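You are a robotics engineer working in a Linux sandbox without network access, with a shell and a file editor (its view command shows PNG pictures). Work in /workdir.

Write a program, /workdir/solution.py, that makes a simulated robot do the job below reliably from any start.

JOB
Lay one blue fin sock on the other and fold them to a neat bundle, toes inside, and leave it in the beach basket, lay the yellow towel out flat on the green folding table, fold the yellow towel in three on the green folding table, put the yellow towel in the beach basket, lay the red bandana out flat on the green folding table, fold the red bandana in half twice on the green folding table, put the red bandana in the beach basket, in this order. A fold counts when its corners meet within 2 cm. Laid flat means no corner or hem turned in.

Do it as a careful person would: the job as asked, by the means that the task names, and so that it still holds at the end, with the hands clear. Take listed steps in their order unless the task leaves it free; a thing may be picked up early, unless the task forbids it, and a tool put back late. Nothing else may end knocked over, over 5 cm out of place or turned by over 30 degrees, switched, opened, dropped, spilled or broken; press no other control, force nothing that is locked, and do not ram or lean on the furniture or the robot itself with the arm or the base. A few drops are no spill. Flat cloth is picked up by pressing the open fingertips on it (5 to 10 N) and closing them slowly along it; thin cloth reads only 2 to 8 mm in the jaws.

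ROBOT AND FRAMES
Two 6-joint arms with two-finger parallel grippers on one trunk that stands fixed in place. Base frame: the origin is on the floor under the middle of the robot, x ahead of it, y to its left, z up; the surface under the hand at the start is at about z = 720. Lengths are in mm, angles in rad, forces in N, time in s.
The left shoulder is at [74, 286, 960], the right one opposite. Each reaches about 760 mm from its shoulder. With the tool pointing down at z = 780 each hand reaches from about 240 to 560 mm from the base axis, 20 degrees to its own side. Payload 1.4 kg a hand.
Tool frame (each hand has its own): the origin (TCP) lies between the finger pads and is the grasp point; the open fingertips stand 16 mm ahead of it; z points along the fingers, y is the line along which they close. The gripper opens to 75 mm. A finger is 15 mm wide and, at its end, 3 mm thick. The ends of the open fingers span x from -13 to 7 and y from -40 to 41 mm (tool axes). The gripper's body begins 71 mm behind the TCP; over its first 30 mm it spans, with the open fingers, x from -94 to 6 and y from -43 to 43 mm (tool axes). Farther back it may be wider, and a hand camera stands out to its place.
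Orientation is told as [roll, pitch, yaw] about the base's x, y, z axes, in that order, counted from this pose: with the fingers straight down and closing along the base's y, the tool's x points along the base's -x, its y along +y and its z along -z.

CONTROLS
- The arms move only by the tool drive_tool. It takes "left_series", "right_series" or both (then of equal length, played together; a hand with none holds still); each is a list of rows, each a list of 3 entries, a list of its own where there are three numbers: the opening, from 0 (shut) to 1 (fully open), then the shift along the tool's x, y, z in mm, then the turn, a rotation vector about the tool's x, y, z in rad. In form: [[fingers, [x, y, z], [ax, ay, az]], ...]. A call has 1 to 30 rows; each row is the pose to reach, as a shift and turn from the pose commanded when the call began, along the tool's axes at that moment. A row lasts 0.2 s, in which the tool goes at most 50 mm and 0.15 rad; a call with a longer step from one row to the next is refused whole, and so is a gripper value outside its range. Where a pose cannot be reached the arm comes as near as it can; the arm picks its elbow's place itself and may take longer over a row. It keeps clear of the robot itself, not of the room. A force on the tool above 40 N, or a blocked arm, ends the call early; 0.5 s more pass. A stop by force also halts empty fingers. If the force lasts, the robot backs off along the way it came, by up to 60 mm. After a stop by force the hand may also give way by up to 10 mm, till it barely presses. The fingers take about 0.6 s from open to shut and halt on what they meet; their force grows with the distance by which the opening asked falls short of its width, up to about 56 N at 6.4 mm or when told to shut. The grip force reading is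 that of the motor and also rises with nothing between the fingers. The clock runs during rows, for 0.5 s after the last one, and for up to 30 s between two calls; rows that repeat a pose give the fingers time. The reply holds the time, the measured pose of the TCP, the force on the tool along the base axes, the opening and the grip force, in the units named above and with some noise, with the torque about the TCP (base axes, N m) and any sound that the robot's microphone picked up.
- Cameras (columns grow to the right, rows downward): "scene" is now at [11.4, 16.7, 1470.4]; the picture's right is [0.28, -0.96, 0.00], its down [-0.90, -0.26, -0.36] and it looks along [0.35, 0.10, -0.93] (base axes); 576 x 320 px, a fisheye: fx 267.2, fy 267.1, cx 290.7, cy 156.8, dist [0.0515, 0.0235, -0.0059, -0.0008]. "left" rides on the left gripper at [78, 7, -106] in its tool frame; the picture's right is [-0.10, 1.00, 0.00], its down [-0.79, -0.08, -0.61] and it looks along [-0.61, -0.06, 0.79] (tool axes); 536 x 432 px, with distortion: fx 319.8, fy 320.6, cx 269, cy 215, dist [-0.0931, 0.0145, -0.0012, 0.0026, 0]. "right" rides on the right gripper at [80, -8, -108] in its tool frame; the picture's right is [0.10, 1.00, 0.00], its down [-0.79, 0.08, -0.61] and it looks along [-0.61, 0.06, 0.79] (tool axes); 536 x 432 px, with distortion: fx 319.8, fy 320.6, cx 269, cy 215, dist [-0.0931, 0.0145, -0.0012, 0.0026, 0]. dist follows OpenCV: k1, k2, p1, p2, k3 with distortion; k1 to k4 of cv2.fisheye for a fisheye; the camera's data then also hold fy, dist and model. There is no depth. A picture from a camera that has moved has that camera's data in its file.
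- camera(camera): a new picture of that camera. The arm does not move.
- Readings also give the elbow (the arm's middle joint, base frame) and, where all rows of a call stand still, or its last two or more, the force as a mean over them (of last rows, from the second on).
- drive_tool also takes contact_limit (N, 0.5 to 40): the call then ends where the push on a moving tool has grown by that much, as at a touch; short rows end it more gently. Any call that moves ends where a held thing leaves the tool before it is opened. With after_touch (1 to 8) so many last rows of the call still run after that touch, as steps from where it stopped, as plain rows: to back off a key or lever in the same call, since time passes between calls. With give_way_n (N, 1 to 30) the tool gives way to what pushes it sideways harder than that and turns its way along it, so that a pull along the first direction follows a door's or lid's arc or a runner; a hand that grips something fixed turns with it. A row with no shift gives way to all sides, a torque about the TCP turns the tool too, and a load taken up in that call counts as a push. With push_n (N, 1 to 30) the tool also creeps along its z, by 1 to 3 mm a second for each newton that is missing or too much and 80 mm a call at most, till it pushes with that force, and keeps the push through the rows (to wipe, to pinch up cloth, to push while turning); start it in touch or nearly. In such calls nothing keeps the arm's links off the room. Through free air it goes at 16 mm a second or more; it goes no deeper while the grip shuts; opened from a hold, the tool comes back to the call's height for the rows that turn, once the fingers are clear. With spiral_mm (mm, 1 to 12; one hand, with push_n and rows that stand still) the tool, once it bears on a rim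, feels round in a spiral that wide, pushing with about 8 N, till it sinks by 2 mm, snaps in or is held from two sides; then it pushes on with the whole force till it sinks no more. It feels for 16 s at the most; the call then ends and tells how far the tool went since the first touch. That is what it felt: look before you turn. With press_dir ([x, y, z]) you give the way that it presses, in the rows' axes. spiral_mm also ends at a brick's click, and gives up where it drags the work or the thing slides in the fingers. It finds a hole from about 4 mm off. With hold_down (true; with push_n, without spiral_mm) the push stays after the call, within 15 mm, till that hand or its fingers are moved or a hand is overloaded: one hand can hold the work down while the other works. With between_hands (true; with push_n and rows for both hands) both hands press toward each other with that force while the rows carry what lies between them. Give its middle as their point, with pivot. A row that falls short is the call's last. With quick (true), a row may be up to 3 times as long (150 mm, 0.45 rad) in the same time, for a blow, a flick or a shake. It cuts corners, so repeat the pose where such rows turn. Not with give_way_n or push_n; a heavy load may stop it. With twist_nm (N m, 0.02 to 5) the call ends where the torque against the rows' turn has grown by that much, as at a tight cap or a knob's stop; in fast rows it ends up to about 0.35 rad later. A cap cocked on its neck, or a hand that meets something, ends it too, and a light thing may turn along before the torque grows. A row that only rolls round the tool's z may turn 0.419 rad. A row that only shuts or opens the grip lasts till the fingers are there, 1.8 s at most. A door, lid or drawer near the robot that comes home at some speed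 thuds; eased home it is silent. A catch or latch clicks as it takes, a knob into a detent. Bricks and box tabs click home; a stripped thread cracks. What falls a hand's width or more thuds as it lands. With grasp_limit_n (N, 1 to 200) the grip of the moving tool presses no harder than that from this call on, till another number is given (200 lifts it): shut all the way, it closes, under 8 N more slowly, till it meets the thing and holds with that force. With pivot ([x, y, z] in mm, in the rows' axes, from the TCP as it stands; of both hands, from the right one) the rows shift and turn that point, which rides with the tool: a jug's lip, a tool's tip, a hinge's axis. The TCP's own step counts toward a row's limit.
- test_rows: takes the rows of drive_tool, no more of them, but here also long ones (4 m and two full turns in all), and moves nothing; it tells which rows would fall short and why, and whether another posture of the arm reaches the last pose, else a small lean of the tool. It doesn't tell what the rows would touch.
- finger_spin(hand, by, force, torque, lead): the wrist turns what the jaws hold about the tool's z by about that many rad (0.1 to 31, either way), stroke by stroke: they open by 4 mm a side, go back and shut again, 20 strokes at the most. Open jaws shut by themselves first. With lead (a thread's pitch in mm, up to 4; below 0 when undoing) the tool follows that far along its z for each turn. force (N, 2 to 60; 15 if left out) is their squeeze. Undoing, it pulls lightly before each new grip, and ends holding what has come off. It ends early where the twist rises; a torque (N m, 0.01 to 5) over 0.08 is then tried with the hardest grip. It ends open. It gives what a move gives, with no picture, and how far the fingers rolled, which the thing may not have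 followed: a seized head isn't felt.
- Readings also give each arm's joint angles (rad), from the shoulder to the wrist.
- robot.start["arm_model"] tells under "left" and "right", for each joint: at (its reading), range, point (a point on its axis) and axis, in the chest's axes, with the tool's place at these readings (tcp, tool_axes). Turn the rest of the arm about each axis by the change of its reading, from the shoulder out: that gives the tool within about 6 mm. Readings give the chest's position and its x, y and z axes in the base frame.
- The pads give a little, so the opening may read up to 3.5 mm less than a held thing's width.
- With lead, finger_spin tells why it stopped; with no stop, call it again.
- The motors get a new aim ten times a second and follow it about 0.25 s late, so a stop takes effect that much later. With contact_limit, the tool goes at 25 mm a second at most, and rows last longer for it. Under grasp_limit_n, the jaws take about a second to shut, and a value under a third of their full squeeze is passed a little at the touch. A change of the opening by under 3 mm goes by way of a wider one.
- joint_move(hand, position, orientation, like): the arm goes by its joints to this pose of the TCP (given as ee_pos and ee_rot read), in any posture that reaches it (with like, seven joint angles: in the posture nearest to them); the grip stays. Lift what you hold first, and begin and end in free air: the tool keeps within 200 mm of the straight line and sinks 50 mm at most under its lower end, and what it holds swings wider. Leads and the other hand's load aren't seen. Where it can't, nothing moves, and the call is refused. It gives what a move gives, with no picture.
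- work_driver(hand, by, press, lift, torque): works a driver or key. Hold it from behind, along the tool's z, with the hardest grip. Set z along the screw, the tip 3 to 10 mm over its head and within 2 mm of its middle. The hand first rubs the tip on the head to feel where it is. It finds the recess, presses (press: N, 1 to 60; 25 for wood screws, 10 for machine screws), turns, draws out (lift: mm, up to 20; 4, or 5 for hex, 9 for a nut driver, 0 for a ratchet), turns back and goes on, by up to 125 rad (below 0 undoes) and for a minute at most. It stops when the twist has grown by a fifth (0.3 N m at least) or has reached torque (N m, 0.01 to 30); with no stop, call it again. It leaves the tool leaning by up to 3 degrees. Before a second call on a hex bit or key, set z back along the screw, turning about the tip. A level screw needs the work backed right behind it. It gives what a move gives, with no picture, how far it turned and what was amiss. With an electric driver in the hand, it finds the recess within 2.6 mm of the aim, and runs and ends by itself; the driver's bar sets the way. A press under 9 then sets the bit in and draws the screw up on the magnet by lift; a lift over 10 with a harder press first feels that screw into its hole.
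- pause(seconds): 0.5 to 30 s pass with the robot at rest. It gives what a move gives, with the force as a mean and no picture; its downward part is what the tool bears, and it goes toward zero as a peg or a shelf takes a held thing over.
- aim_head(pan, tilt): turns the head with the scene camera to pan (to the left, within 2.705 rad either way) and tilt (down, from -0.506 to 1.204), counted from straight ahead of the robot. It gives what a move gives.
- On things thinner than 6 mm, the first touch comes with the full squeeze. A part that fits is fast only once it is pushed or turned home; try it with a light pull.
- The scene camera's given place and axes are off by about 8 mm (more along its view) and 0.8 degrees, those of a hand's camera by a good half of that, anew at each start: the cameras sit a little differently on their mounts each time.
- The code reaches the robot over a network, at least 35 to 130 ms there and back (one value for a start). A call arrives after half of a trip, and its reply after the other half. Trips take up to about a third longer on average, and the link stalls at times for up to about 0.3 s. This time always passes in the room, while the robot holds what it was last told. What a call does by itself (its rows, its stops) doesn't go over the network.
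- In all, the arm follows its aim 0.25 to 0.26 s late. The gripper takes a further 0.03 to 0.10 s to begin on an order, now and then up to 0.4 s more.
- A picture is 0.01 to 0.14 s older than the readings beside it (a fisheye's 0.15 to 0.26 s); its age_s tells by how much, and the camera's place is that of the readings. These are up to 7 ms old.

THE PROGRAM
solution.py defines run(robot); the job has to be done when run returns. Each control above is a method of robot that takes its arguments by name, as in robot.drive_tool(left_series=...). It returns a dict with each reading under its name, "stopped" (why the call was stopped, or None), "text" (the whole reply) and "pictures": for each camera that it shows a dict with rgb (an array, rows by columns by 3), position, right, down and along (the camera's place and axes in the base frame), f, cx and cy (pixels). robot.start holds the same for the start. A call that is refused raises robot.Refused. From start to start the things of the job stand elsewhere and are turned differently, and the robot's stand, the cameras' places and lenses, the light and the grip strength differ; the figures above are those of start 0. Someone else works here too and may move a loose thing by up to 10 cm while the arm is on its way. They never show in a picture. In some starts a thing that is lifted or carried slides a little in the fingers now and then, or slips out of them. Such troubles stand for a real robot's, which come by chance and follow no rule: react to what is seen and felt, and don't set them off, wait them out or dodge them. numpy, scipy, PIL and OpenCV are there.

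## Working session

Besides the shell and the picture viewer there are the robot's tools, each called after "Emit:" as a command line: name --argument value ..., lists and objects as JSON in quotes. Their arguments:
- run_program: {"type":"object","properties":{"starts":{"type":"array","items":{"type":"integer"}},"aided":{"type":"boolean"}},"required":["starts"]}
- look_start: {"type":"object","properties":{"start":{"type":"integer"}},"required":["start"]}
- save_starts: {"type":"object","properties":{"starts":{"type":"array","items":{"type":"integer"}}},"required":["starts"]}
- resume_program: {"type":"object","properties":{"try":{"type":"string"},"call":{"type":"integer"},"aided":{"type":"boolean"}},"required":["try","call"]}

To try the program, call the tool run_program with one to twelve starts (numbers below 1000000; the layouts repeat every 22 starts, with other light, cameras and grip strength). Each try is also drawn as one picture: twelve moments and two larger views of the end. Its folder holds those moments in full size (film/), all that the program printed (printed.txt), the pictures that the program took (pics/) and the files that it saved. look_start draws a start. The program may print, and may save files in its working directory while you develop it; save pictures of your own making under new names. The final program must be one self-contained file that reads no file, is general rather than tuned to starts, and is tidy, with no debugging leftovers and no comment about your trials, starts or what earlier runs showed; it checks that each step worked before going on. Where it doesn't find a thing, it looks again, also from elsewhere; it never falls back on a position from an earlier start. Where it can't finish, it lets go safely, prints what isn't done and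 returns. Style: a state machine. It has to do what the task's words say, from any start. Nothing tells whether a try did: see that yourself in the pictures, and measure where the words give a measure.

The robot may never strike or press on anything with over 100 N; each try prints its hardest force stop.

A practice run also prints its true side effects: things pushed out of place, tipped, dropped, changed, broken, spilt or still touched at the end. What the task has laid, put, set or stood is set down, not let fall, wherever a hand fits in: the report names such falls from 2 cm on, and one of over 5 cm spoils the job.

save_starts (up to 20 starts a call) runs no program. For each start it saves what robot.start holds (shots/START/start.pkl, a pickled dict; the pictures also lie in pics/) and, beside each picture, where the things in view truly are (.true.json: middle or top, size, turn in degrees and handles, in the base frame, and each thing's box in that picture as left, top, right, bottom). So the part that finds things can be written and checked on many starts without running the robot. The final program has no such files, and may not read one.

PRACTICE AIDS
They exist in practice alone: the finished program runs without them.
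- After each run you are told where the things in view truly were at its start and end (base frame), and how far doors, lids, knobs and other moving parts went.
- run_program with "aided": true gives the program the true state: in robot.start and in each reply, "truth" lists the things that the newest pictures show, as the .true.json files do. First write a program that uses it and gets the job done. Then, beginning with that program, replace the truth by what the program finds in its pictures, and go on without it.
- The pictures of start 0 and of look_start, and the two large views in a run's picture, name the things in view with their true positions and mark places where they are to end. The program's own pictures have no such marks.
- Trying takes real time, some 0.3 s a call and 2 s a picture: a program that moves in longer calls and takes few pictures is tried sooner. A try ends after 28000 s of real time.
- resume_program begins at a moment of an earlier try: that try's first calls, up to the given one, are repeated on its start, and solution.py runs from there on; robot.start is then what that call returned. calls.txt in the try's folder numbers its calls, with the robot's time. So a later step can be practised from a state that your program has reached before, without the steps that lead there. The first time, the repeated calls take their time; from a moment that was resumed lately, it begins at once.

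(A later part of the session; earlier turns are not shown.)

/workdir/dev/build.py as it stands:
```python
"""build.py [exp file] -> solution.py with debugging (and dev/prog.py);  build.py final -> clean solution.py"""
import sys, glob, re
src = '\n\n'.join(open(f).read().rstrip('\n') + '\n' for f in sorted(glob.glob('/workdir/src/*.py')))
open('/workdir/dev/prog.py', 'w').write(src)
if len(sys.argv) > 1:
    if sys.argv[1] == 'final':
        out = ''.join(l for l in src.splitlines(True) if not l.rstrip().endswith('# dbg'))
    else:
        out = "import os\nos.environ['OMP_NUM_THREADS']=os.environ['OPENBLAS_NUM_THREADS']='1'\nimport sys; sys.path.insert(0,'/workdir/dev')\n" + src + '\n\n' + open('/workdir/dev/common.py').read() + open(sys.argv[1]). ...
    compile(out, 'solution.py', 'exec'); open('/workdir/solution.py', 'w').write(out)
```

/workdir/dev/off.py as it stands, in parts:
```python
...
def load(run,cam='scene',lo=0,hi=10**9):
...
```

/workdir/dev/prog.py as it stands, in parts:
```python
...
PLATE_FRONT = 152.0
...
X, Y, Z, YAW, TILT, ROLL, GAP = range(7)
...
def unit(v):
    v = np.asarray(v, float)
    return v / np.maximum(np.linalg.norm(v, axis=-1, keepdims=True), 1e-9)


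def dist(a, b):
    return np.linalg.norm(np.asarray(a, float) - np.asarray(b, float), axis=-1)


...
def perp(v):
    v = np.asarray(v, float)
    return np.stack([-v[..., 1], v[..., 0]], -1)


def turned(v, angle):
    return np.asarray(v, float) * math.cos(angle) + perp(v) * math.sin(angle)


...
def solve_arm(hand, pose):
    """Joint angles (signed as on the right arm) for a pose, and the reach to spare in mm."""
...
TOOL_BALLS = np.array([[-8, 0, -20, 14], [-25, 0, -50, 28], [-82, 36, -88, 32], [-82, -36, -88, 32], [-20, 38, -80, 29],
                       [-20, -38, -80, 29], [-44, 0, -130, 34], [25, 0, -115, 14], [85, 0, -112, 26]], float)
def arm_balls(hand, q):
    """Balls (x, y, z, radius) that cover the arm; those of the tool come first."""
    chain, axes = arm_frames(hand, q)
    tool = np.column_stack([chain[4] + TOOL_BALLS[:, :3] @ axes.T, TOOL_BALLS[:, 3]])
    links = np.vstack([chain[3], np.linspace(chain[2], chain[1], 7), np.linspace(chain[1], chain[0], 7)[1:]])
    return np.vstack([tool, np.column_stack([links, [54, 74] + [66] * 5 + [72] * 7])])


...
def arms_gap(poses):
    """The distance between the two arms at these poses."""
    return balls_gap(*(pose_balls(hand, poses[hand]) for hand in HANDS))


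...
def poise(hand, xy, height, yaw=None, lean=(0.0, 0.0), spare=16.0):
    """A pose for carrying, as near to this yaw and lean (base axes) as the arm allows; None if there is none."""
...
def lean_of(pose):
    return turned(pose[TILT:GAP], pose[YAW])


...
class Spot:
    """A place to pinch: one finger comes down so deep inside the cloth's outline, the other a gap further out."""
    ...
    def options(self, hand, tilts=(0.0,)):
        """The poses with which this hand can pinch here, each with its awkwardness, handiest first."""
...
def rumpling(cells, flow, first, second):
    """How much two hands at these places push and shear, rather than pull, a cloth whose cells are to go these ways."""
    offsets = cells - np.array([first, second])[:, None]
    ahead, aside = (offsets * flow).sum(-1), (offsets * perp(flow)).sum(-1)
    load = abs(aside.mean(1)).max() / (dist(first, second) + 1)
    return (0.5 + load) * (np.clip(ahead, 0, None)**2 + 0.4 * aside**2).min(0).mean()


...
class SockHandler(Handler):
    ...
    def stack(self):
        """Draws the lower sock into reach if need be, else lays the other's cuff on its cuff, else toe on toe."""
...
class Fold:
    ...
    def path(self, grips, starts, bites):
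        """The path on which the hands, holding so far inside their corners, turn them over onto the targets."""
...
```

```bash
cd /workdir; cat src/e_plan.py; grep -nE "^(def|class|[A-Z_, ]+ =)" -A1 src/a_geometry.py | grep -v '^--' | cut -d- -f2- | cut -c1-170 | grep -E 'def |"""|= ' | head -90; grep -n "def plate_gap" -A14 src/a_geometry.py
```

```text
# ---------------------------------------------------------------- planning grips

PINCH_TILT = 0.62
ARMS_APART = 14.0
HOVER = 60.0


class Spot:
    """A place to pinch: one finger comes down so deep inside the cloth's outline, the other a gap further out."""

    YAWS = 24

    def __init__(self, point, inward, depth, slack=0.55, pointed=False, gap=None):
        self.point, self.inward, self.depth = np.array(point, float), unit(inward), depth
        self.slack, self.pointed = slack, pointed
        self.gap = gap or depth + 12.0

    def shifted(self, by):
        spot = copy.copy(self)
        spot.point = self.point + by
        return spot

    def carried(self, pivot, goal, turn):
        """This spot once the cloth's point at the pivot has come to the goal, and the cloth has turned."""
        spot = copy.copy(self)
        spot.point, spot.inward = goal + turned(self.point - pivot, turn), turned(self.inward, turn)
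        return spot

    def sighted(self, patches):
        """Where this spot lies on outlines seen anew; None if it is not there."""
        seen = [corner.point for patch in patches for corner in patch.corners()
                if self.pointed and corner.inward @ self.inward > 0.7 and dist(corner.point, self.point) < 30]
        seen = seen or [point for patch in patches for point in patch.outline[patch.real] if dist(point, self.point) < 35]
        return min(seen, key=lambda point: dist(point, self.point), default=None)

    def closing(self, pose):
        """The way from the outer to the inner finger of a hand in this pose."""
        across = perp(direction(pose[YAW]))
        return across * np.sign(across @ self.inward)

    def pose(self, like, deeper=0.0, dip=0.0):
        """The pinch's pose for a hand that is turned like this one, rolled by dip onto its outer finger."""
        gap, closing = min(JAW, self.gap + deeper), self.closing(like)
        pose = altered(like, self.point + (self.depth + deeper) * self.inward - gap / 2 * closing, gap=gap)
        pose[ROLL] += dip * (closing @ perp(direction(pose[YAW])))
        return pose

    def options(self, hand, tilts=(0.0,)):
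        """The poses with which this hand can pinch here, each with its awkwardness, handiest first."""
        if dist(self.point, ARM_BASE[hand]) > 670:
            return []
        bearing, found = outward(hand, self.point), []
        for angle in np.linspace(0, 2 * math.pi, self.YAWS, endpoint=False):
            off = abs(wrap(angle, math.pi))
            twist = wrap(heading(perp(self.inward)) + angle - bearing)
            if off > self.slack or abs(twist) > MAX_TWIST:
                continue
            upright = self.pose([0, 0, TABLE_Z, bearing + twist, 0, 0, 0])
            for tilt in tilts:
                pose = stance(hand, upright[:2], 0, upright[YAW], tilt, upright[GAP], PINCH_TILT)
                if pose is not None and within_reach(hand, altered(pose, height=HOVER), 6.0):
                    found.append((1.0 * off**2 + 0.1 * abs(twist) + 0.5 * abs(pose[TILT]), pose))
        return sorted(found, key=lambda option: option[0])


class HemCorner(Spot):
    """The place where two straight sides of a flat cloth meet, whatever the shape of its very tip."""

    YAWS = 36

    def __init__(self, point, sides, depth, gap=None):
        super().__init__(point, sides[0] + sides[1], depth, slack=0.55, gap=gap)
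        self.sides = sides

    def sighted(self, patches):
        ring = np.vstack([np.zeros((0, 2))] + [patch.outline[patch.real] for patch in patches]) - self.point
        shifts = []
        for along, inward in (self.sides, self.sides[::-1]):
            beside = ring[(abs(ring @ along - 60) < 40) & (abs(ring @ inward) < np.minimum(30, ring @ along - 5))]
            if len(beside) >= 6:
                shifts.append(np.median(beside @ inward) * inward)
        return self.point + sum(shifts) if shifts else None


class Bulk(Spot):
    """The middle of a heap or bundle, to be gripped with both fingers on it."""

    def __init__(self, point, across, slack):
        super().__init__(point, across, JAW / 2, slack, gap=JAW)

    def pose(self, like, deeper=0.0, dip=0.0):
        return altered(like, self.point, gap=JAW)

    def sighted(self, patches):
        return self.point if any(dist(patch.cells(), self.point).min() < 10 for patch in patches) else None


class Grip:
    """How a hand is to pinch a spot, and by how much it is to turn before it lets go again."""

    def __init__(self, hand, spot, pose, cost, turn=0.0):
        self.hand, self.spot, self.pose, self.cost, self.turn = hand, spot, pose, cost, turn
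        self.balls = np.array([pose_balls(hand, altered(pose, height=height)) for height in (0, HOVER)])


def one_hand_grip(spot, hands=HANDS):
    """The handiest way to pinch a spot; None if it is out of reach."""
    grips = [Grip(hand, spot, pose, cost + dist(pose[:2], ARM_BASE[hand]) / 1000)
             for hand in hands for cost, pose in spot.options(hand)]
    return min(grips, key=lambda grip: grip.cost, default=None)


def two_hand_grips(first, second, finish):
    """The ways to pinch two spots at once, handiest first, each as {hand: Grip}.

    finish(left spot, right spot) tells where each hand is to let go and by how much it turns till then.
    """
    ranked = []
    for spots in ((first, second), (second, first)):
        sides = []
        for hand, spot, (end, turn) in zip(HANDS, spots, finish(*spots)):
            sides.append([Grip(hand, spot, pose, cost + 0.1 * abs(turn) + max(0.0, dist(end, ARM_BASE[hand]) - 520) / 200
                               + max(0.0, abs(pose[YAW] + turn - outward(hand, end)) - MAX_TWIST), turn)
                          for cost, pose in spot.options(hand, (0.0, 0.4, -0.3))])
        if sides:
            ranked += itertools.product(*sides)
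    for left, right in sorted(ranked, key=lambda pair: pair[0].cost + pair[1].cost):
        if balls_gap(left.balls, right.balls).min() > ARMS_APART:
            yield {"left": left, "right": right}


def carrying_options(hand, wishes):
    """The poses in which a hand can meet its wish (xy, height, yaw, lean), with their awkwardness."""
    xy, height, yaw, lean = wishes[hand]
    inward, onward = unit(wishes[OTHER[hand]][0] - xy), direction(outward(hand, xy))
    leans = (lean, lean + 0.35 * inward, lean + 0.45 * onward, lean + 0.9 * onward, lean + 0.5 * (inward + onward))
    poses = [poise(hand, xy, height, yaw + twist, trial) for twist in (0.0, -0.4, 0.4, -0.9, 0.9) for trial in leans]
    return [pose for pose in poses if pose is not None]


def passable(before, after):
    """Whether the arms keep clear of each other from one pair of poses to the next."""
    return all(arms_gap({hand: before[hand] + share * (after[hand] - before[hand]) for hand in HANDS}) > ARMS_APART - 5
               for share in (1.0, 0.5, 0.25, 0.75))


def clear_path(steps, start):
    """The paths {hand: poses} on which both hands follow a list of wishes {hand: (xy, height, yaw, lean)}."""
    pairs = [start] + [{hand: poise(hand, *wishes[hand]) for hand in HANDS} for wishes in steps]
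    if any(pose is None for pair in pairs for pose in pair.values()):
        raise Setback("a part of the way is out of reach")
    if not all(map(passable, pairs, pairs[1:])):
        pairs = dodging_path(steps, start)
    return {hand: [pair[hand] for pair in pairs[1:]] for hand in HANDS}


def dodging_path(steps, start, beam=6):
    """Pairs of poses that meet the wishes' places, the hands turning and leaning out of each other's way."""
    def strain(pose, yaw, lean):
        return (pose[YAW] - yaw)**2 + dist(lean_of(pose), lean)**2

    trails = [(0.0, [start])]
    for wishes in steps:
        options = [carrying_options(hand, wishes) for hand in HANDS]
        left, right = (np.array([pose_balls(hand, pose) for pose in poses]) for hand, poses in zip(HANDS, options))
        gaps = balls_gap(left[:, None], right[None])
        costs = np.array([cost + np.add.outer(*([strain(pose, *wishes[hand][2:])
                                                 + strain(pose, trail[-1][hand][YAW], lean_of(trail[-1][hand]))
                                                 for pose in poses] for hand, poses in zip(HANDS, options)))
                          for cost, trail in trails]) + np.clip(40 - gaps, 0, None) / 40
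        longer = {}
        for t, i, j in zip(*np.unravel_index(np.argsort(costs, axis=None), costs.shape)):
            pair = {"left": options[0][i], "right": options[1][j]}
            if len(longer) < beam and gaps[i, j] > ARMS_APART and (i, j) not in longer and passable(trails[t][1][-1], pair):
                longer[i, j] = costs[t, i, j], trails[t][1] + [pair]
        if not longer:
            raise Setback("the two hands cannot go this way together")
        trails = list(longer.values())
    return trails[0][1]


def swing_path(hand, start, goal, clearance, lead):
    """Poses from start to goal: up, round the arm's base and down; lead tells how far the swing runs ahead of the reach."""
    high, over = (altered(pose, rise=max(0.0, TABLE_Z + clearance - pose[Z])) for pose in (start, goal))
    first, last = (np.array([dist(pose[:2], ARM_BASE[hand]), outward(hand, pose), pose[Z],
                             wrap(pose[YAW] - outward(hand, pose)), *pose[TILT:]]) for pose in (high, over))
    midway = (first + last) / 2 + lead * (last - first) * [-0.5, 0.5, 0, 0, -0.5, -0.5, 0]
    marks = np.vstack([np.linspace(first, midway, 7), np.linspace(midway, last, 7)[1:]])
    poses = [np.array([*(ARM_BASE[hand] + radius * direction(bearing)), z, bearing + twist, *rest])
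             for radius, bearing, z, twist, *rest in marks]
    eased = [poise(hand, pose[:2], pose[Z] - TABLE_Z, pose[YAW], lean_of(pose), 6.0) for pose in poses]
    return [start] + [pose if ease is None else altered(ease, gap=pose[GAP]) for pose, ease in zip(poses, eased)] + [goal]


def plan_travel(starts, goals, clearance):
    """The moves, each as {hand: poses}, that take the hands to their goals together or in turn."""
    moving = [hand for hand in HANDS if abs(goals[hand] - starts[hand]).max() > 1e-3]
    best = (math.inf, [])
    for height in (clearance, 80.0):
        options = [[swing_path(hand, starts[hand], goals[hand], height, lead) for lead in (0, 1, -1)]
                   if hand in moving else [[starts[hand]]] for hand in HANDS]
        options = [[(path, np.array([pose_balls(hand, pose) for pose in path])) for path in paths]
                   for hand, paths in zip(HANDS, options)]
        for order in ([HANDS], [["left"], ["right"]], [["right"], ["left"]]):
            for (left_path, left), (right_path, right) in itertools.product(*options):
                if len(order) == 1:
                    gaps = balls_gap(left, right)
                else:
                    left_first = order[0] == ["left"]
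                    gaps = np.r_[balls_gap(left, right[left_first - 1]), balls_gap(left[-left_first], right)]
                risk = (np.clip(ARMS_APART + 15 - gaps, 0, None)**2).sum() + 300 * (height < clearance)
                if risk < best[0]:
                    paths = {"left": left_path[1:], "right": right_path[1:]}
                    best = risk, [{hand: paths[hand] for hand in group if hand in moving} for group in order]
        if best[0] < 300:
            break
    return [paths for paths in best[1] if paths]
12:TABLE_Z = 720.0
13:SHOULDER_Z = 960.0
14:JAW = 75.0
15:HANDS = ("left", "right")
17:OTHER = {"left": "right", "right": "left"}
18:ARM_BASE = {hand: np.array([60.0, 300.0 * SIDE[hand]]) for hand in HANDS}
19:UPPER_ARM, FOREARM, WRIST_LINK, ELBOW_CRANK = 264.0, 252.3, 74.0, 0.2403
20:WRIST_TO_TCP = np.array([44.1, 0.0, 166.4])
21:TCP_TO_TIP = np.array([4.0, 0.0, 16.0])
23:UP = np.array([0.0, 0.0, 1.0])
24:PLATE_FRONT = 152.0
25:MAX_TWIST = 1.85
26:JOINT_STIFFNESS = np.array([68e3, 68e3, 68e3, 16e3, 16e3, 16e3])
29:X, Y, Z, YAW, TILT, ROLL, GAP = range(7)
33:DONE, AGAIN, UNDONE = range(3)
    """A step did not work out; the state machine looks again and carries on from what it sees."""
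42:def unit(v):
    v = np.asarray(v, float)
47:def dist(a, b):
51:def heading(v):
55:def direction(angle):
59:def perp(v):
    v = np.asarray(v, float)
64:def turned(v, angle):
68:def wrap(angle, period=2 * math.pi):
72:def off_line(points, start, end):
    """How far points lie from the stretch between start and end."""
78:def spin(rotvec):
84:def tool_axes(pose):
    """Axes of a tool whose fingers lean by the pose's tilt toward its yaw, and by its roll to the left of that."""
89:def tool_angles(axes):
    """The yaw, tilt and roll that give these axes."""
96:def solve_arm(hand, pose):
    """Joint angles (signed as on the right arm) for a pose, and the reach to spare in mm."""
117:def arm_frames(hand, q):
    """The chain shoulder, elbow, wrist pitch joint, wrist, TCP, and the tool's axes."""
144:def arm_balls(hand, q):
    """Balls (x, y, z, radius) that cover the arm; those of the tool come first."""
152:def plate_gap(hand, q):
    """How far the hand and wrist keep from the plate that carries the arms."""
159:def within_reach(hand, pose, spare=12.0):
    """Whether the arm takes this pose clear of its joint stops, its own plate and the table."""
169:def balls_gap(a, b):
    """The least distance between two sets of balls, or between each two of two rows of such sets."""
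175:def pose_balls(hand, pose):
179:def arms_gap(poses):
    """The distance between the two arms at these poses."""
184:def outward(hand, xy):
    """The heading from the arm's base to a point."""
    """The pose at this height over the table that leans most nearly by tilt; None if there is none."""
200:def leaned(hand, pose, lean):
    """The pose with the fingers leaning further away from the arm's base."""
210:def poise(hand, xy, height, yaw=None, lean=(0.0, 0.0), spare=16.0):
    """A pose for carrying, as near to this yaw and lean (base axes) as the arm allows; None if there is none."""
222:def pressing(hand, pose, force):
    """The pose to command so that the soft joints press the fingertips straight down where they stand in this one."""
235:def lean_of(pose):
239:def altered(pose, xy=None, height=None, gap=None, rise=0.0):
    pose = np.array(pose, float)
152:def plate_gap(hand, q):
153-    """How far the hand and wrist keep from the plate that carries the arms."""
154-    balls = arm_balls(hand, q)[1:len(TOOL_BALLS) + 2]
155-    plate = np.clip(balls[:, :3], [-100, -410, 0], [PLATE_FRONT, 410, 895])
156-    return (dist(balls[:, :3], plate) - np.minimum(balls[:, 3], 46)).min()
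157-
158-
159-def within_reach(hand, pose, spare=12.0):
160-    """Whether the arm takes this pose clear of its joint stops, its own plate and the table."""
161-    q, left_over = solve_arm(hand, pose)
162-    if left_over < spare or not (abs(q[0]) < 2.3 and -1.2 < q[1] < 1.95 and q[2] < 2.92
163-                                 and abs(q[3]) < 1.42 and abs(q[4]) < 1.3 and abs(q[5]) < 1.95):
164-        return False
165-    balls = arm_balls(hand, q)[2:len(TOOL_BALLS)]
166-    return bool(plate_gap(hand, q) > 13 and (balls[:, 2] - balls[:, 3] > TABLE_Z + 8).all())
```

```bash
cd /workdir; sed -n 27,29p src/a_geometry.py; sed -n 144,150p src/a_geometry.py; sed -n 189,220p src/a_geometry.py; python3 dev/build.py; cat > tmp/t6.py <<'E'
import sys; sys.path.insert(0,'/workdir/dev')
from prog import *
for x in range(240,680,40):
    s=Spot((x-30,122),(1,0),60,0.01,gap=60)
    o=[(round(p[YAW],1),round(p[TILT],2)) for c,p in s.options('left',(0,0.4,-0.3))]
    g=[]
    for c,p in s.options('left',(0,0.4,-0.3)):
        q=p*[1,-1,1,-1,1,-1,1]; g.append(round(arms_gap({'left':p,'right':q})))
    print(x,[(float(a),float(b)) for a,b in o],g)
for x in (240,280,620,660,700,730,760):
  for yaw in (1.57,-1.57):
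    print(x,yaw,[None if (p:=poise('left',np.array([x,122.]),15,yaw,(l,0))) is None else np.r_[p[YAW],lean_of(p)].round(1).tolist() for l in ((0.5,0.8,1.0) if x>400 else (0,-0.5,-0.8))])
E
python3 tmp/t6.py; grep -B12 -m1 "TEXT" runs/057_start10/full.txt | W=150 dev/lg | tail -5;  grep -A2 -m1 "TEXT" runs/057_start10/full.txt | W=150 dev/lg; for s in 0 2 6; do grep -A2 "TEXT" runs/057_start$s/full.txt | W=110 dev/lg; done
```

```text
# A pose is an array: the fingertips' place, the tool's yaw, tilt and roll, and the jaws' gap.
X, Y, Z, YAW, TILT, ROLL, GAP = range(7)
def arm_balls(hand, q):
    """Balls (x, y, z, radius) that cover the arm; those of the tool come first."""
    chain, axes = arm_frames(hand, q)
    tool = np.column_stack([chain[4] + TOOL_BALLS[:, :3] @ axes.T, TOOL_BALLS[:, 3]])
    links = np.vstack([chain[3], np.linspace(chain[2], chain[1], 7), np.linspace(chain[1], chain[0], 7)[1:]])
    return np.vstack([tool, np.column_stack([links, [54, 74] + [66] * 5 + [72] * 7])])

def stance(hand, xy, height, yaw=None, tilt=0.0, gap=0.0, max_tilt=2.1, min_tilt=-0.4, spare=16.0):
    """The pose at this height over the table that leans most nearly by tilt; None if there is none."""
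    yaw = outward(hand, xy) if yaw is None else yaw
    leans = tilt + 0.1 * np.array(sorted(range(-12, 22), key=abs))
    for lean in leans[(leans <= max(max_tilt, tilt)) & (leans >= min(min_tilt, tilt))]:
        pose = np.array([xy[0], xy[1], TABLE_Z + height, yaw, lean, 0.0, gap])
        if within_reach(hand, pose, spare):
            return pose
    return None


def leaned(hand, pose, lean):
    """The pose with the fingers leaning further away from the arm's base."""
    pose = np.array(pose, float)
    pose[TILT:GAP] += lean * direction(outward(hand, pose) - pose[YAW])
    return pose


LEANS = 0.08 * np.array(sorted(range(-6, 28), key=abs))


def poise(hand, xy, height, yaw=None, lean=(0.0, 0.0), spare=16.0):
    """A pose for carrying, as near to this yaw and lean (base axes) as the arm allows; None if there is none."""
    bearing = outward(hand, xy)
    twist = 0.0 if yaw is None else np.clip(yaw - bearing, -MAX_TWIST, MAX_TWIST)
    for yaw in bearing + np.linspace(twist, 0.0, 1 + int(abs(twist) / 0.2)):
        pose = np.array([xy[0], xy[1], TABLE_Z + height, yaw, *turned(lean, -yaw), 0.0])
        for more in LEANS:
            if within_reach(hand, leaned(hand, pose, more), spare):
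                return leaned(hand, pose, more)
    return None

240 [(-1.6, 0.0), (-1.6, -0.3), (-1.6, 0.4)] [0, -135, 103]
280 [(-1.6, 0.0), (-1.6, -0.3), (-1.6, 0.4)] [0, -131, 103]
320 [(-1.6, 0.0), (-1.6, -0.3), (-1.6, 0.4)] [0, -128, 103]
360 [(-1.6, 0.0), (-1.6, -0.3), (-1.6, 0.4)] [0, -124, 103]
400 [(-1.6, 0.0), (-1.6, -0.3), (-1.6, 0.4)] [0, -122, 103]
440 [(-1.6, 0.0), (-1.6, -0.3), (-1.6, 0.4)] [0, -119, 103]
480 [(-1.6, 0.0), (-1.6, -0.3), (-1.6, 0.4)] [0, -117, 103]
520 [(-1.6, 0.0), (-1.6, 0.0), (-1.6, 0.4)] [0, 0, 103]
560 [(-1.6, 0.4), (-1.6, 0.4), (-1.6, 0.4)] [103, 103, 103]
600 [] []
640 [] []
240 1.57 [[1.1, 0.0, 0.0], [1.1, -0.5, 0.0], [1.1, -0.7, -0.1]]
240 -1.57 [[-1.6, 0.0, 0.0], [-1.6, -0.5, 0.0], [-1.6, -0.8, 0.0]]
280 1.57 [[1.2, 0.0, 0.0], [1.2, -0.5, 0.0], [1.2, -0.7, -0.1]]
280 -1.57 [[-1.6, 0.0, 0.0], [-1.6, -0.5, 0.0], [-1.6, -0.8, 0.0]]
620 1.57 [[1.5, 0.5, 0.0], [1.5, 0.8, 0.0], [1.5, 0.9, 0.0]]
620 -1.57 [[-1.6, 0.5, 0.0], [-1.6, 0.8, 0.0], [-1.6, 0.9, 0.0]]
660 1.57 [[1.6, 0.5, 0.0], [1.6, 0.8, 0.0], [1.6, 0.9, 0.0]]
660 -1.57 [[-1.6, 0.6, -0.0], [-1.6, 0.8, 0.0], [-1.6, 0.9, 0.0]]
700 1.57 [[1.6, 0.6, -0.0], [1.6, 0.8, -0.0], [1.6, 0.9, 0.0]]
700 -1.57 [[-1.6, 0.7, -0.1], [-1.6, 0.8, 0.0], [-1.6, 0.9, 0.0]]
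730 1.57 [[1.6, 0.7, -0.1], [1.6, 0.8, 0.0], [1.6, 0.9, 0.0]]
730 -1.57 [[-1.6, 0.9, -0.1], [-1.6, 1.0, -0.0], [-1.4, 1.0, 0.0]]
760 1.57 [[1.6, 0.9, -0.1], [1.6, 1.0, -0.0], [1.6, 0.9, 0.0]]
760 -1.57 [None, None, None]
[412 665s] l [242.18 145.54 780 -2.34 0.5 0 70 ] off [-2 1 2] F [-0.4 1 0.2] w 69.80
[412 665s] r [245.39 -126.2 780 2.2 0.5 -0 70 ] off [4 -2 -1] F [0.6 -0.1 -0.1] w 70.00
[413 665s] closer left [232.83 154.56] [-7.04 3.72]
[414 665s] closer right [239.22 -138.85] [-2.5 0.6]
[415 666s] TEXT ["left hand out of reach approached as far as the arm can: row 2 row 2: the arm would meet the robots body; short by 10.0 mm and 0.0 r
[415 666s] TEXT ["left hand out of reach approached as far as the arm can: row 2 row 2: the arm would meet the robots body; short by 10.0 mm and 0.0 r
[415 666s] l [235.14 149.26 735 -2.34 0.5 0.04 50 ] off [-0 -1 22] F [0.4 0.3 0 ] w 49.90
[415 666s] r [242.89 -125.61 735 2.2 0.5 -0.04 50 ] off [2 -1 12] F [-0.6 -0.5 0.7] w 50.30
[307 485s] TEXT [right hand out of reach approached as far as the arm can: row 3 row 3: joint 6 at its end 1 i
[307 485s] l [248.93 136.49 732 -2.27 0.5 0 24.8 ] off [12 -9 2] F [0.5 -1.7 0.3] w 25.00
[307 485s] r [271.86 -164.53 736.09 2.44 0.41 -0.35 23.9 ] off [14 15 1] F [0.5 -0.1 -0.5] w 23.60
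--
[454 719s] TEXT ["right hand out of reach approached as far as the arm can: row 27 row 27: the arm would meet 
[454 719s] l [560.19 48.97 695.88 -0.88 0.38 0.16 55 ] off [29 0 32] F [0.3 0.6 9.8] w 53.50
[454 719s] r [245.56 17.66 711.24 -0.81 0.02 -0.05 55 ] off [14 -4 13] F [1.9 -3.1 7.3] w 54.10
[212 349s] TEXT ["left hand out of reach approached as far as the arm can: row 3 row 3: the arm would meet the
[212 349s] l [235.89 150.58 714.98 0.99 0.03 0.11 45 ] off [7 -9 9] F [0.1 0.6 4 ] w 45.40
[212 349s] r [264.09 -180.67 715.08 -0.5 -0.01 -0 45 ] off [3 4 5] F [-1.9 -0.1 0.8] w 45.40
--
[394 663s] TEXT ["left hand out of reach approached as far as the arm can: row 3 row 3: the arm would meet the
[394 663s] l [240.7 171 715.49 0.96 0.01 0.07 45 ] off [7 -6 6] F [0.4 0.1 1.6] w 45.30
[394 663s] r [284.31 -195.99 714.47 -0.74 0 0.01 45 ] off [4 4 5] F [-1 -1 3.2] w 45.30
--
[437 722s] TEXT ["left hand out of reach approached as far as the arm can: row 4 row 4: the arm would meet the
[437 722s] l [257.33 219.26 716.16 0.63 -0.03 0.03 45 ] off [4 -3 5] F [-1.1 -0.5 2.5] w 44.40
[437 722s] r [254.41 -115.25 713.48 1.57 -0.01 -0.02 42 ] off [6 4 6] F [-0.4 0.5 8.2] w 41.90
[383 611s] TEXT ["left hand out of reach approached as far as the arm can: row 2 row 2: the arm would meet the
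[383 611s] l [218.97 133.77 732 -1.28 -0.2 0.04 42 ] off [-1 -1 37] F [-0.1 0.3 0.2] w 44.70
[383 611s] r [257.24 -199.64 732 -0.74 0 0.04 45 ] off [-1 1 29] F [-0.8 -0.1 0.2] w 47.80
```

```bash
cd /workdir; grep -n "TOOL_BALLS =" -A5 src/a_geometry.py; cat > tmp/t7.py <<'E'
import sys,re,glob; sys.path.insert(0,'/workdir/dev')
from prog import *
def gaps(hand,p):
    q=solve_arm(hand,p)[0]
    balls = arm_balls(hand, q)[1:len(TOOL_BALLS) + 2]
    plate = np.clip(balls[:, :3], [-100, -410, 0], [PLATE_FRONT, 410, 895])
    return (dist(balls[:, :3], plate) - np.minimum(balls[:, 3], 46)),q
ok=[]
for f in glob.glob('runs/05*/full.txt'):
    bad=''
    for l in open(f):
        if 'TEXT' in l: bad=l; continue
        m=re.match(r'\[(\d+) \d+s\]\s+([lr]) \[(.*?)\] off \[(.*?)\]',l)
        if not m: continue
        h='left' if m[2]=='l' else 'right'; p=np.array(m[3].split(),float)
        if p[0]>290: continue
        g,q=gaps(h,p)
        if bad.startswith('['+m[1]+' '):
            if h+' hand out' in bad: print('BAD',h,p[:6].round(1),g.round(),q[5].round(2),re.findall(r'short by (\S+)',bad))
        else: ok.append((g.min(),h,p,g))
ok.sort(key=lambda o:o[0])
for o in ok[:10]: print('ok',o[1],o[2][:6].round(1),o[3].round())
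E
python3 tmp/t7.py | sed 's/  */ /g'
```

```text
140:TOOL_BALLS = np.array([[-8, 0, -20, 14], [-25, 0, -50, 28], [-82, 36, -88, 32], [-82, -36, -88, 32], [-20, 38, -80, 29],
141-                       [-20, -38, -80, 29], [-44, 0, -130, 34], [25, 0, -115, 14], [85, 0, -112, 26]], float)
142-
143-
144-def arm_balls(hand, q):
145-    """Balls (x, y, z, radius) that cover the arm; those of the tool come first."""
BAD left [235.9 150.6 715. 1. 0. 0.1] [ 77. 77. 137. 44. 107. 87. 68. 23. 78. 106.] -1.52 ['4.0']
BAD left [240.7 171. 715.5 1. 0. 0.1] [ 81. 82. 141. 47. 109. 90. 69. 23. 80. 105.] -1.39 ['5.0']
BAD left [257.3 219.3 716.2 0.6 -0. 0. ] [104. 126. 168. 77. 122. 116. 80. 19. 106. 126.] -0.85 ['5.0']
BAD right [ 271.9 -164.5 736.1 2.4 0.4 -0.4] [ 76. 9. 56. 56. 106. 62. 132. 165. 54. 82.] -2.06 ['7.0']
BAD right [245.6 17.7 711.2 -0.8 0. -0. ] [ 87. 149. 97. 111. 56. 96. 68. 15. 85. 106.] 1.73 ['7.0']
BAD left [219. 133.8 732. -1.3 -0.2 0. ] [48. 96. 27. 83. 10. 49. 49. 20. 38. 75.] 0.32 ['8.0']
BAD left [235.1 149.3 735. -2.3 0.5 0. ] [ 57. 56. 4. 96. 41. 64. 122. 146. 66. 105.] 1.85 ['10.0']
BAD left [235.2 149.3 735. -2.3 0.5 0. ] [ 57. 56. 4. 96. 41. 64. 122. 146. 66. 105.] 1.85 ['6.0']
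BAD left [235.9 149.1 735. -2.3 0.5 0. ] [ 58. 57. 5. 97. 42. 65. 123. 147. 66. 105.] 1.85 ['5.0', '3.0']
BAD right [ 242.9 -125.7 735. 2.2 0.5 -0. ] [ 64. 11. 69. 42. 104. 68. 121. 140. 68. 101.] -1.62 ['5.0', '3.0']
BAD left [236.4 149.9 735. -2.3 0.5 0. ] [ 59. 57. 5. 97. 42. 65. 123. 148. 67. 106.] 1.86 ['8.0']
BAD left [235. 149. 735. -2.3 0.5 0. ] [ 57. 56. 4. 96. 41. 64. 122. 146. 65. 104.] 1.85 ['6.0', '7.0']
BAD right [ 242.9 -125.8 735. 2.2 0.5 -0. ] [ 64. 11. 69. 43. 104. 68. 121. 140. 68. 101.] -1.62 ['6.0', '7.0']
BAD left [235.6 149.5 735. -2.3 0.5 0. ] [ 58. 56. 4. 97. 42. 65. 123. 147. 66. 105.] 1.85 ['8.0', '8.0']
BAD right [ 241.8 -125.6 735. 2.2 0.5 -0. ] [ 63. 10. 68. 41. 103. 67. 120. 138. 67. 100.] -1.61 ['8.0', '8.0']
BAD left [235.8 150. 735. -2.3 0.5 0. ] [ 58. 57. 4. 97. 42. 65. 123. 147. 66. 105.] 1.86 ['9.0']
BAD left [236. 149.2 735. -2.3 0.5 0. ] [ 58. 57. 5. 97. 42. 65. 123. 147. 66. 105.] 1.85 ['6.0']
BAD left [235.8 149.2 735. -2.3 0.5 0. ] [ 58. 57. 4. 97. 42. 65. 123. 147. 66. 105.] 1.85 ['4.0', '7.0']
BAD right [ 241.9 -125.7 735. 2.2 0.5 -0. ] [ 63. 10. 68. 42. 103. 67. 120. 139. 67. 100.] -1.61 ['4.0', '7.0']
BAD left [235.9 149.1 735. -2.3 0.5 0. ] [ 58. 57. 5. 97. 42. 65. 123. 147. 66. 105.] 1.85 ['7.0']
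ok right [236.5 126.4 734.2 0.7 -0. -0. ] [ 80. 98. 144. 52. 100. 90. 57. -2. 80. 111.]
ok right [227.5 19.1 735. 0.9 -0.1 -0.1] [ 64. 66. 123. 30. 90. 69. 47. -1. 58. 92.]
ok left [235. 227.8 737.9 -2.3 0.1 -0.3] [ 55. 49. -0. 92. 40. 60. 122. 149. 61. 108.]
ok right [225. 15.2 708.6 0.9 -0.2 -0.1] [ 64. 66. 124. 30. 91. 71. 49. 1. 60. 79.]
ok right [236.5 27.4 734.3 0.7 -0.1 -0. ] [ 81. 98. 145. 53. 102. 92. 59. 1. 83. 113.]
ok right [235.4 120.8 734.5 0.7 -0.1 -0. ] [ 80. 98. 145. 52. 101. 92. 59. 1. 83. 113.]
ok left [221. 118.1 715.7 -2.4 0.6 0. ] [ 50. 49. 1. 89. 39. 64. 122. 147. 67. 96.]
ok right [236.5 117.3 734.6 0.7 -0.1 -0. ] [ 82. 100. 147. 54. 103. 95. 61. 3. 85. 115.]
ok left [215. 141.7 735.5 0.7 -0.1 0.2] [ 71. 96. 141. 49. 97. 97. 62. 4. 93. 129.]
ok left [240.7 132.5 715.3 0.7 -0.1 -0.1] [ 84. 102. 148. 56. 105. 95. 62. 4. 84. 100.]
```

```bash
cd /workdir; W=200 dev/lg runs/050_start12/log.txt | head -12; W=200 dev/lg runs/051_start12/log.txt | head -4; ls -t dev/exp*.py | head -5; cat dev/ed.py; grep -l "robot.start\|resync" dev/exp1[6-9].py dev/exp2*.py; head -8 dev/exp19.py | cut -c1-220; python3 - <<'E'
import pickle,glob
m=pickle.load(open(sorted(glob.glob('/workdir/runs/057_start4/meta/*.pkl'))[70],'rb'))
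for t in m['truth']:
    if 'own_corners' in t: print(t)
E
```

```text
[2 204s] anchor left True [0.62 0.34 0.4 ]
[3 205s] anchor right True [0.69 0.13 -0.46]
[6 207s] AT [453.83 -4.53] -0.03 [310.44 509.47] 729.00
[6 207s] slide [453.56 -6.2 ] [490 10] -1.54 1.00 1.00 [[458 142 638 11] [458 -218 278 -1]]
[12 218s] lag [[6 9 8] [-1 -11 -0]]
[18 224s] TURNED [[227 121 723] [275 -162 726] [763 -70 727] [667 208 726]] 0.95 740.00 [509.42 307.94]
[22 226s] AT [492.37 19.35] 0.18 [509.77 307.8 ] 740.00
[22 226s] strain 0.38
[29 236s] PINCH towel 0.00 0.04 [[226 111] 0.26 0.6 3.7 2.3 #0:12 [275 -153] 0.26 0.5 1.8 1.8 #1:11]
[31 244s] arrived [2.5 [0 -6 6] [-0.6 0.6 0 ] 1.7 [0 1 2] [0.97 0.5  -0 ]]
[41 252s] FOLD1 [[510 168 729] [576 -96 735] [757 -77 728] [671 207 726]] 0.66 740.00 [347.73 308.7 ]
[45 255s] AT [566.09 30.95] 0.19 [347.78 308.8 ] 740.00
[2 272s] anchor left True [0.56 0.22 -0.66]
[3 272s] anchor right True [-0.76 0.33 -0.33]
[6 274s] AT [447.25 0.61] -0.04 [350.45 311.31] 740.00
[6 274s] strain 0.53
dev/exp22.py
dev/exp21.py
dev/exp20.py
dev/exp19.py
dev/exp13.py
def sub(f,*pairs):
    s=open(f).read()
    for a,b in zip(pairs[::2],pairs[1::2]):
        assert s.count(a)>=1,(f,a); s=s.replace(a,b)
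    open(f,'w').write(s)

def cut(f,a,b,new):
    s=open(f).read(); i=s.index(a); j=s.index(b,i) if b else len(s); open(f,'w').write(s[:i]+new+s[j:])
def at(sp):
    s=sp.look(); R=Rect.around(s.patch.outline); note('AT',R.centre,R.angle,R.size,debug.truth(sp.fabric.colour)[0]['top_z']); return s,R
def dofold(sp,s,way,share,level,bite):
    f=Fold(hem_corners(Rect.around(s.patch.outline),bite,s.patch),np.array(way,float),share,level); st,g=f.plan(); note('strain',st); sp.flip(f,g)
def experiment(robot):
    global SLIDE_FORCE
    V.update(steps='t1s2',over=4,sweep=40,sf=3,sh=0.655,x1=490,x2=425); V.update(popq()); SLIDE_FORCE=V['sf']
    b=setup(robot); sp=Folder(b,TOWEL)
{'name': 'blue fin sock', 'centre': [673.0, -516.0, 747.0], 'corners': [[609.0, -540.0, 737.0], [687.0, -576.0, 749.0], [738.0, -514.0, 733.0], [641.0, -455.0, 739.0]], 'top_z': 798.0, 'own_corners': [[693.0, -520.0, 765.0], [681.0, -577.0, 759.0], [602.0, -493.0, 747.0], [634.0, -461.0, 729.0]], 'lies_open': 0.39, 'neck': [687.0, -502.0, 725.0]}
{'name': 'blue fin sock', 'centre': [674.0, -515.0, 743.0], 'corners': [[611.0, -510.0, 745.0], [670.0, -573.0, 747.0], [734.0, -507.0, 734.0], [626.0, -464.0, 725.0]], 'top_z': 793.0, 'own_corners': [[711.0, -526.0, 757.0], [675.0, -563.0, 758.0], [613.0, -514.0, 726.0], [636.0, -476.0, 726.0]], 'lies_open': 0.33, 'neck': [688.0, -494.0, 726.0]}
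{'name': 'yellow towel', 'centre': [539.0, -411.0, 741.0], 'corners': [[396.0, -481.0, 735.0], [423.0, -505.0, 744.0], [674.0, -451.0, 728.0], [637.0, -295.0, 741.0]], 'top_z': 772.0, 'own_corners': [[517.0, -385.0, 727.0], [633.0, -313.0, 754.0], [671.0, -428.0, 733.0], [426.0, -459.0, 729.0]], 'lies_open': 0.26}
{'name': 'red bandana', 'centre': [615.0, 383.0, 751.0], 'corners': [[530.0, 338.0, 733.0], [657.0, 309.0, 763.0], [689.0, 460.0, 736.0], [548.0, 447.0, 730.0]], 'top_z': 820.0, 'own_corners': [[588.0, 430.0, 721.0], [537.0, 436.0, 724.0], [684.0, 386.0, 731.0], [650.0, 492.0, 721.0]], 'lies_open': 0.13}
```

```bash
cd /workdir; cat dev/off.py; cat > tmp/t8.py <<'E'
import sys,re,glob; sys.path.insert(0,'/workdir/dev')
from prog import *
D=[('ok',(447,-15),(447,3),-1.53,(267,61),(571,-67),0),('ok',(467,-8),(444,-3),-1.53,(327,52),(623,-124),0),('ok',(445,62),(512,-7),1.56,(441,266),(385,-86),1),
('bad',(448,-30),(514,5),-1.55,(388,118),(452,-178),1),('bad',(442,-23),(514,3),1.53,(438,125),(382,-171),1),('mid',(440,17),(515,-3),1.55,(444,165),(380,-131),1),('vbad',(447,-1),(515,0),1.57,(443,211),(371,-77),1),('mid',(441,8),(515,-1),1.54,(437,212),(381,-140),1),('ok',(454,-6),(490,10),-1.54,(458,142),(458,-218),1)]
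for tag,c,g,t,a,b,cross in D:
    c,g,a,b=map(np.array,(c,g,a,b)); s=(147,248) if cross else (248,147)
    cells=np.stack(np.meshgrid(np.linspace(-s[0],s[0],20),np.linspace(-s[1],s[1],20)),-1).reshape(-1,2)
    print(tag,[round(rumpling(cells,unit(turned(g-c,-t*k)+t*perp(cells)),a-c,b-c)) for k in (0,0.5,1)])
E
python3 tmp/t8.py
```

```text
"""offline access to the pictures of a run"""
import sys,glob,pickle,os,numpy as np,cv2
sys.path.insert(0,'/workdir/dev')
import debug
from prog import *
def load(run,cam='scene',lo=0,hi=10**9):
    st=int(run.rstrip('/').split('start')[-1].split('_')[0])
    f=run+'/calib.pkl' if os.path.exists(run+'/calib.pkl') else f'/workdir/dev/cache/{st}.pkl'
    mounts,E,table,basket=pickle.load(open(f,'rb'))
    b=Bench(None); b.table=Rect(*table); b.basket=Rect(*basket)
    for f in sorted(glob.glob(run+'/meta/*.pkl')):
        n=int(f[-8:-4])
        if not lo<=n<=hi: continue
        m=pickle.load(open(f,'rb'))
        if m['camera'] not in cam: continue
        if 'rgb' not in m['picture']:
            k=sorted(glob.glob(run+'/meta/*.pkl')).index(f)
            pics=sorted([p for p in glob.glob(run+'/pics/*.png') if not os.path.basename(p).startswith('000')],key=lambda p:int(os.path.basename(p).split('_')[0]))
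            pics=pics[len(pics)-len(glob.glob(run+'/meta/*.pkl')):]
            m['picture']['rgb']=cv2.imread(pics[k])[...,::-1]
        v=View(m['picture']); v.balance(np.array([90.,132,112])); c=m['camera']
        if c=='scene': v=v.remounted(mounts['scene'])
        else:
            a=Arm(c,m['reply']); a.errors=E[c]; v=hand_view(v,c,a.joints,a.errors,mounts[c]); v.hidden=gripper_mask(v,*a.frame(),a.width)
        T={}
        for t in m['truth'] or []:
            if 'own_corners' in t: T.setdefault(t['name'].split()[0],[]).append(t)
        yield n,v,b,T
def chart(v,b,step=2.0,height=3.0):
    low,_,high,_=b.table.corners(margin=30); return Chart(v,low,high,step,height)
def sheet(ims,cols,w=None):
    if w: ims=[cv2.resize(i,(w,int(i.shape[0]*w/i.shape[1])),interpolation=cv2.INTER_AREA) for i in ims]
    H=max(i.shape[0] for i in ims); W=max(i.shape[1] for i in ims)
    ims=[np.pad(i,((0,H-i.shape[0]),(0,W-i.shape[1]),(0,0))) for i in ims]
    while len(ims)%cols: ims.append(ims[0]*0)
    cv2.imwrite('/workdir/tmp/a.png',np.vstack([np.hstack(ims[i:i+cols]) for i in range(0,len(ims),cols)]))
ok [4762, 4699, 4738]
ok [4833, 4883, 4875]
ok [7880, 6806, 6560]
bad [7757, 7191, 6648]
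bad [7775, 7841, 7244]
mid [7856, 7419, 6641]
vbad [9640, 9683, 8774]
mid [8003, 7583, 6753]
ok [5743, 5617, 5660]
```

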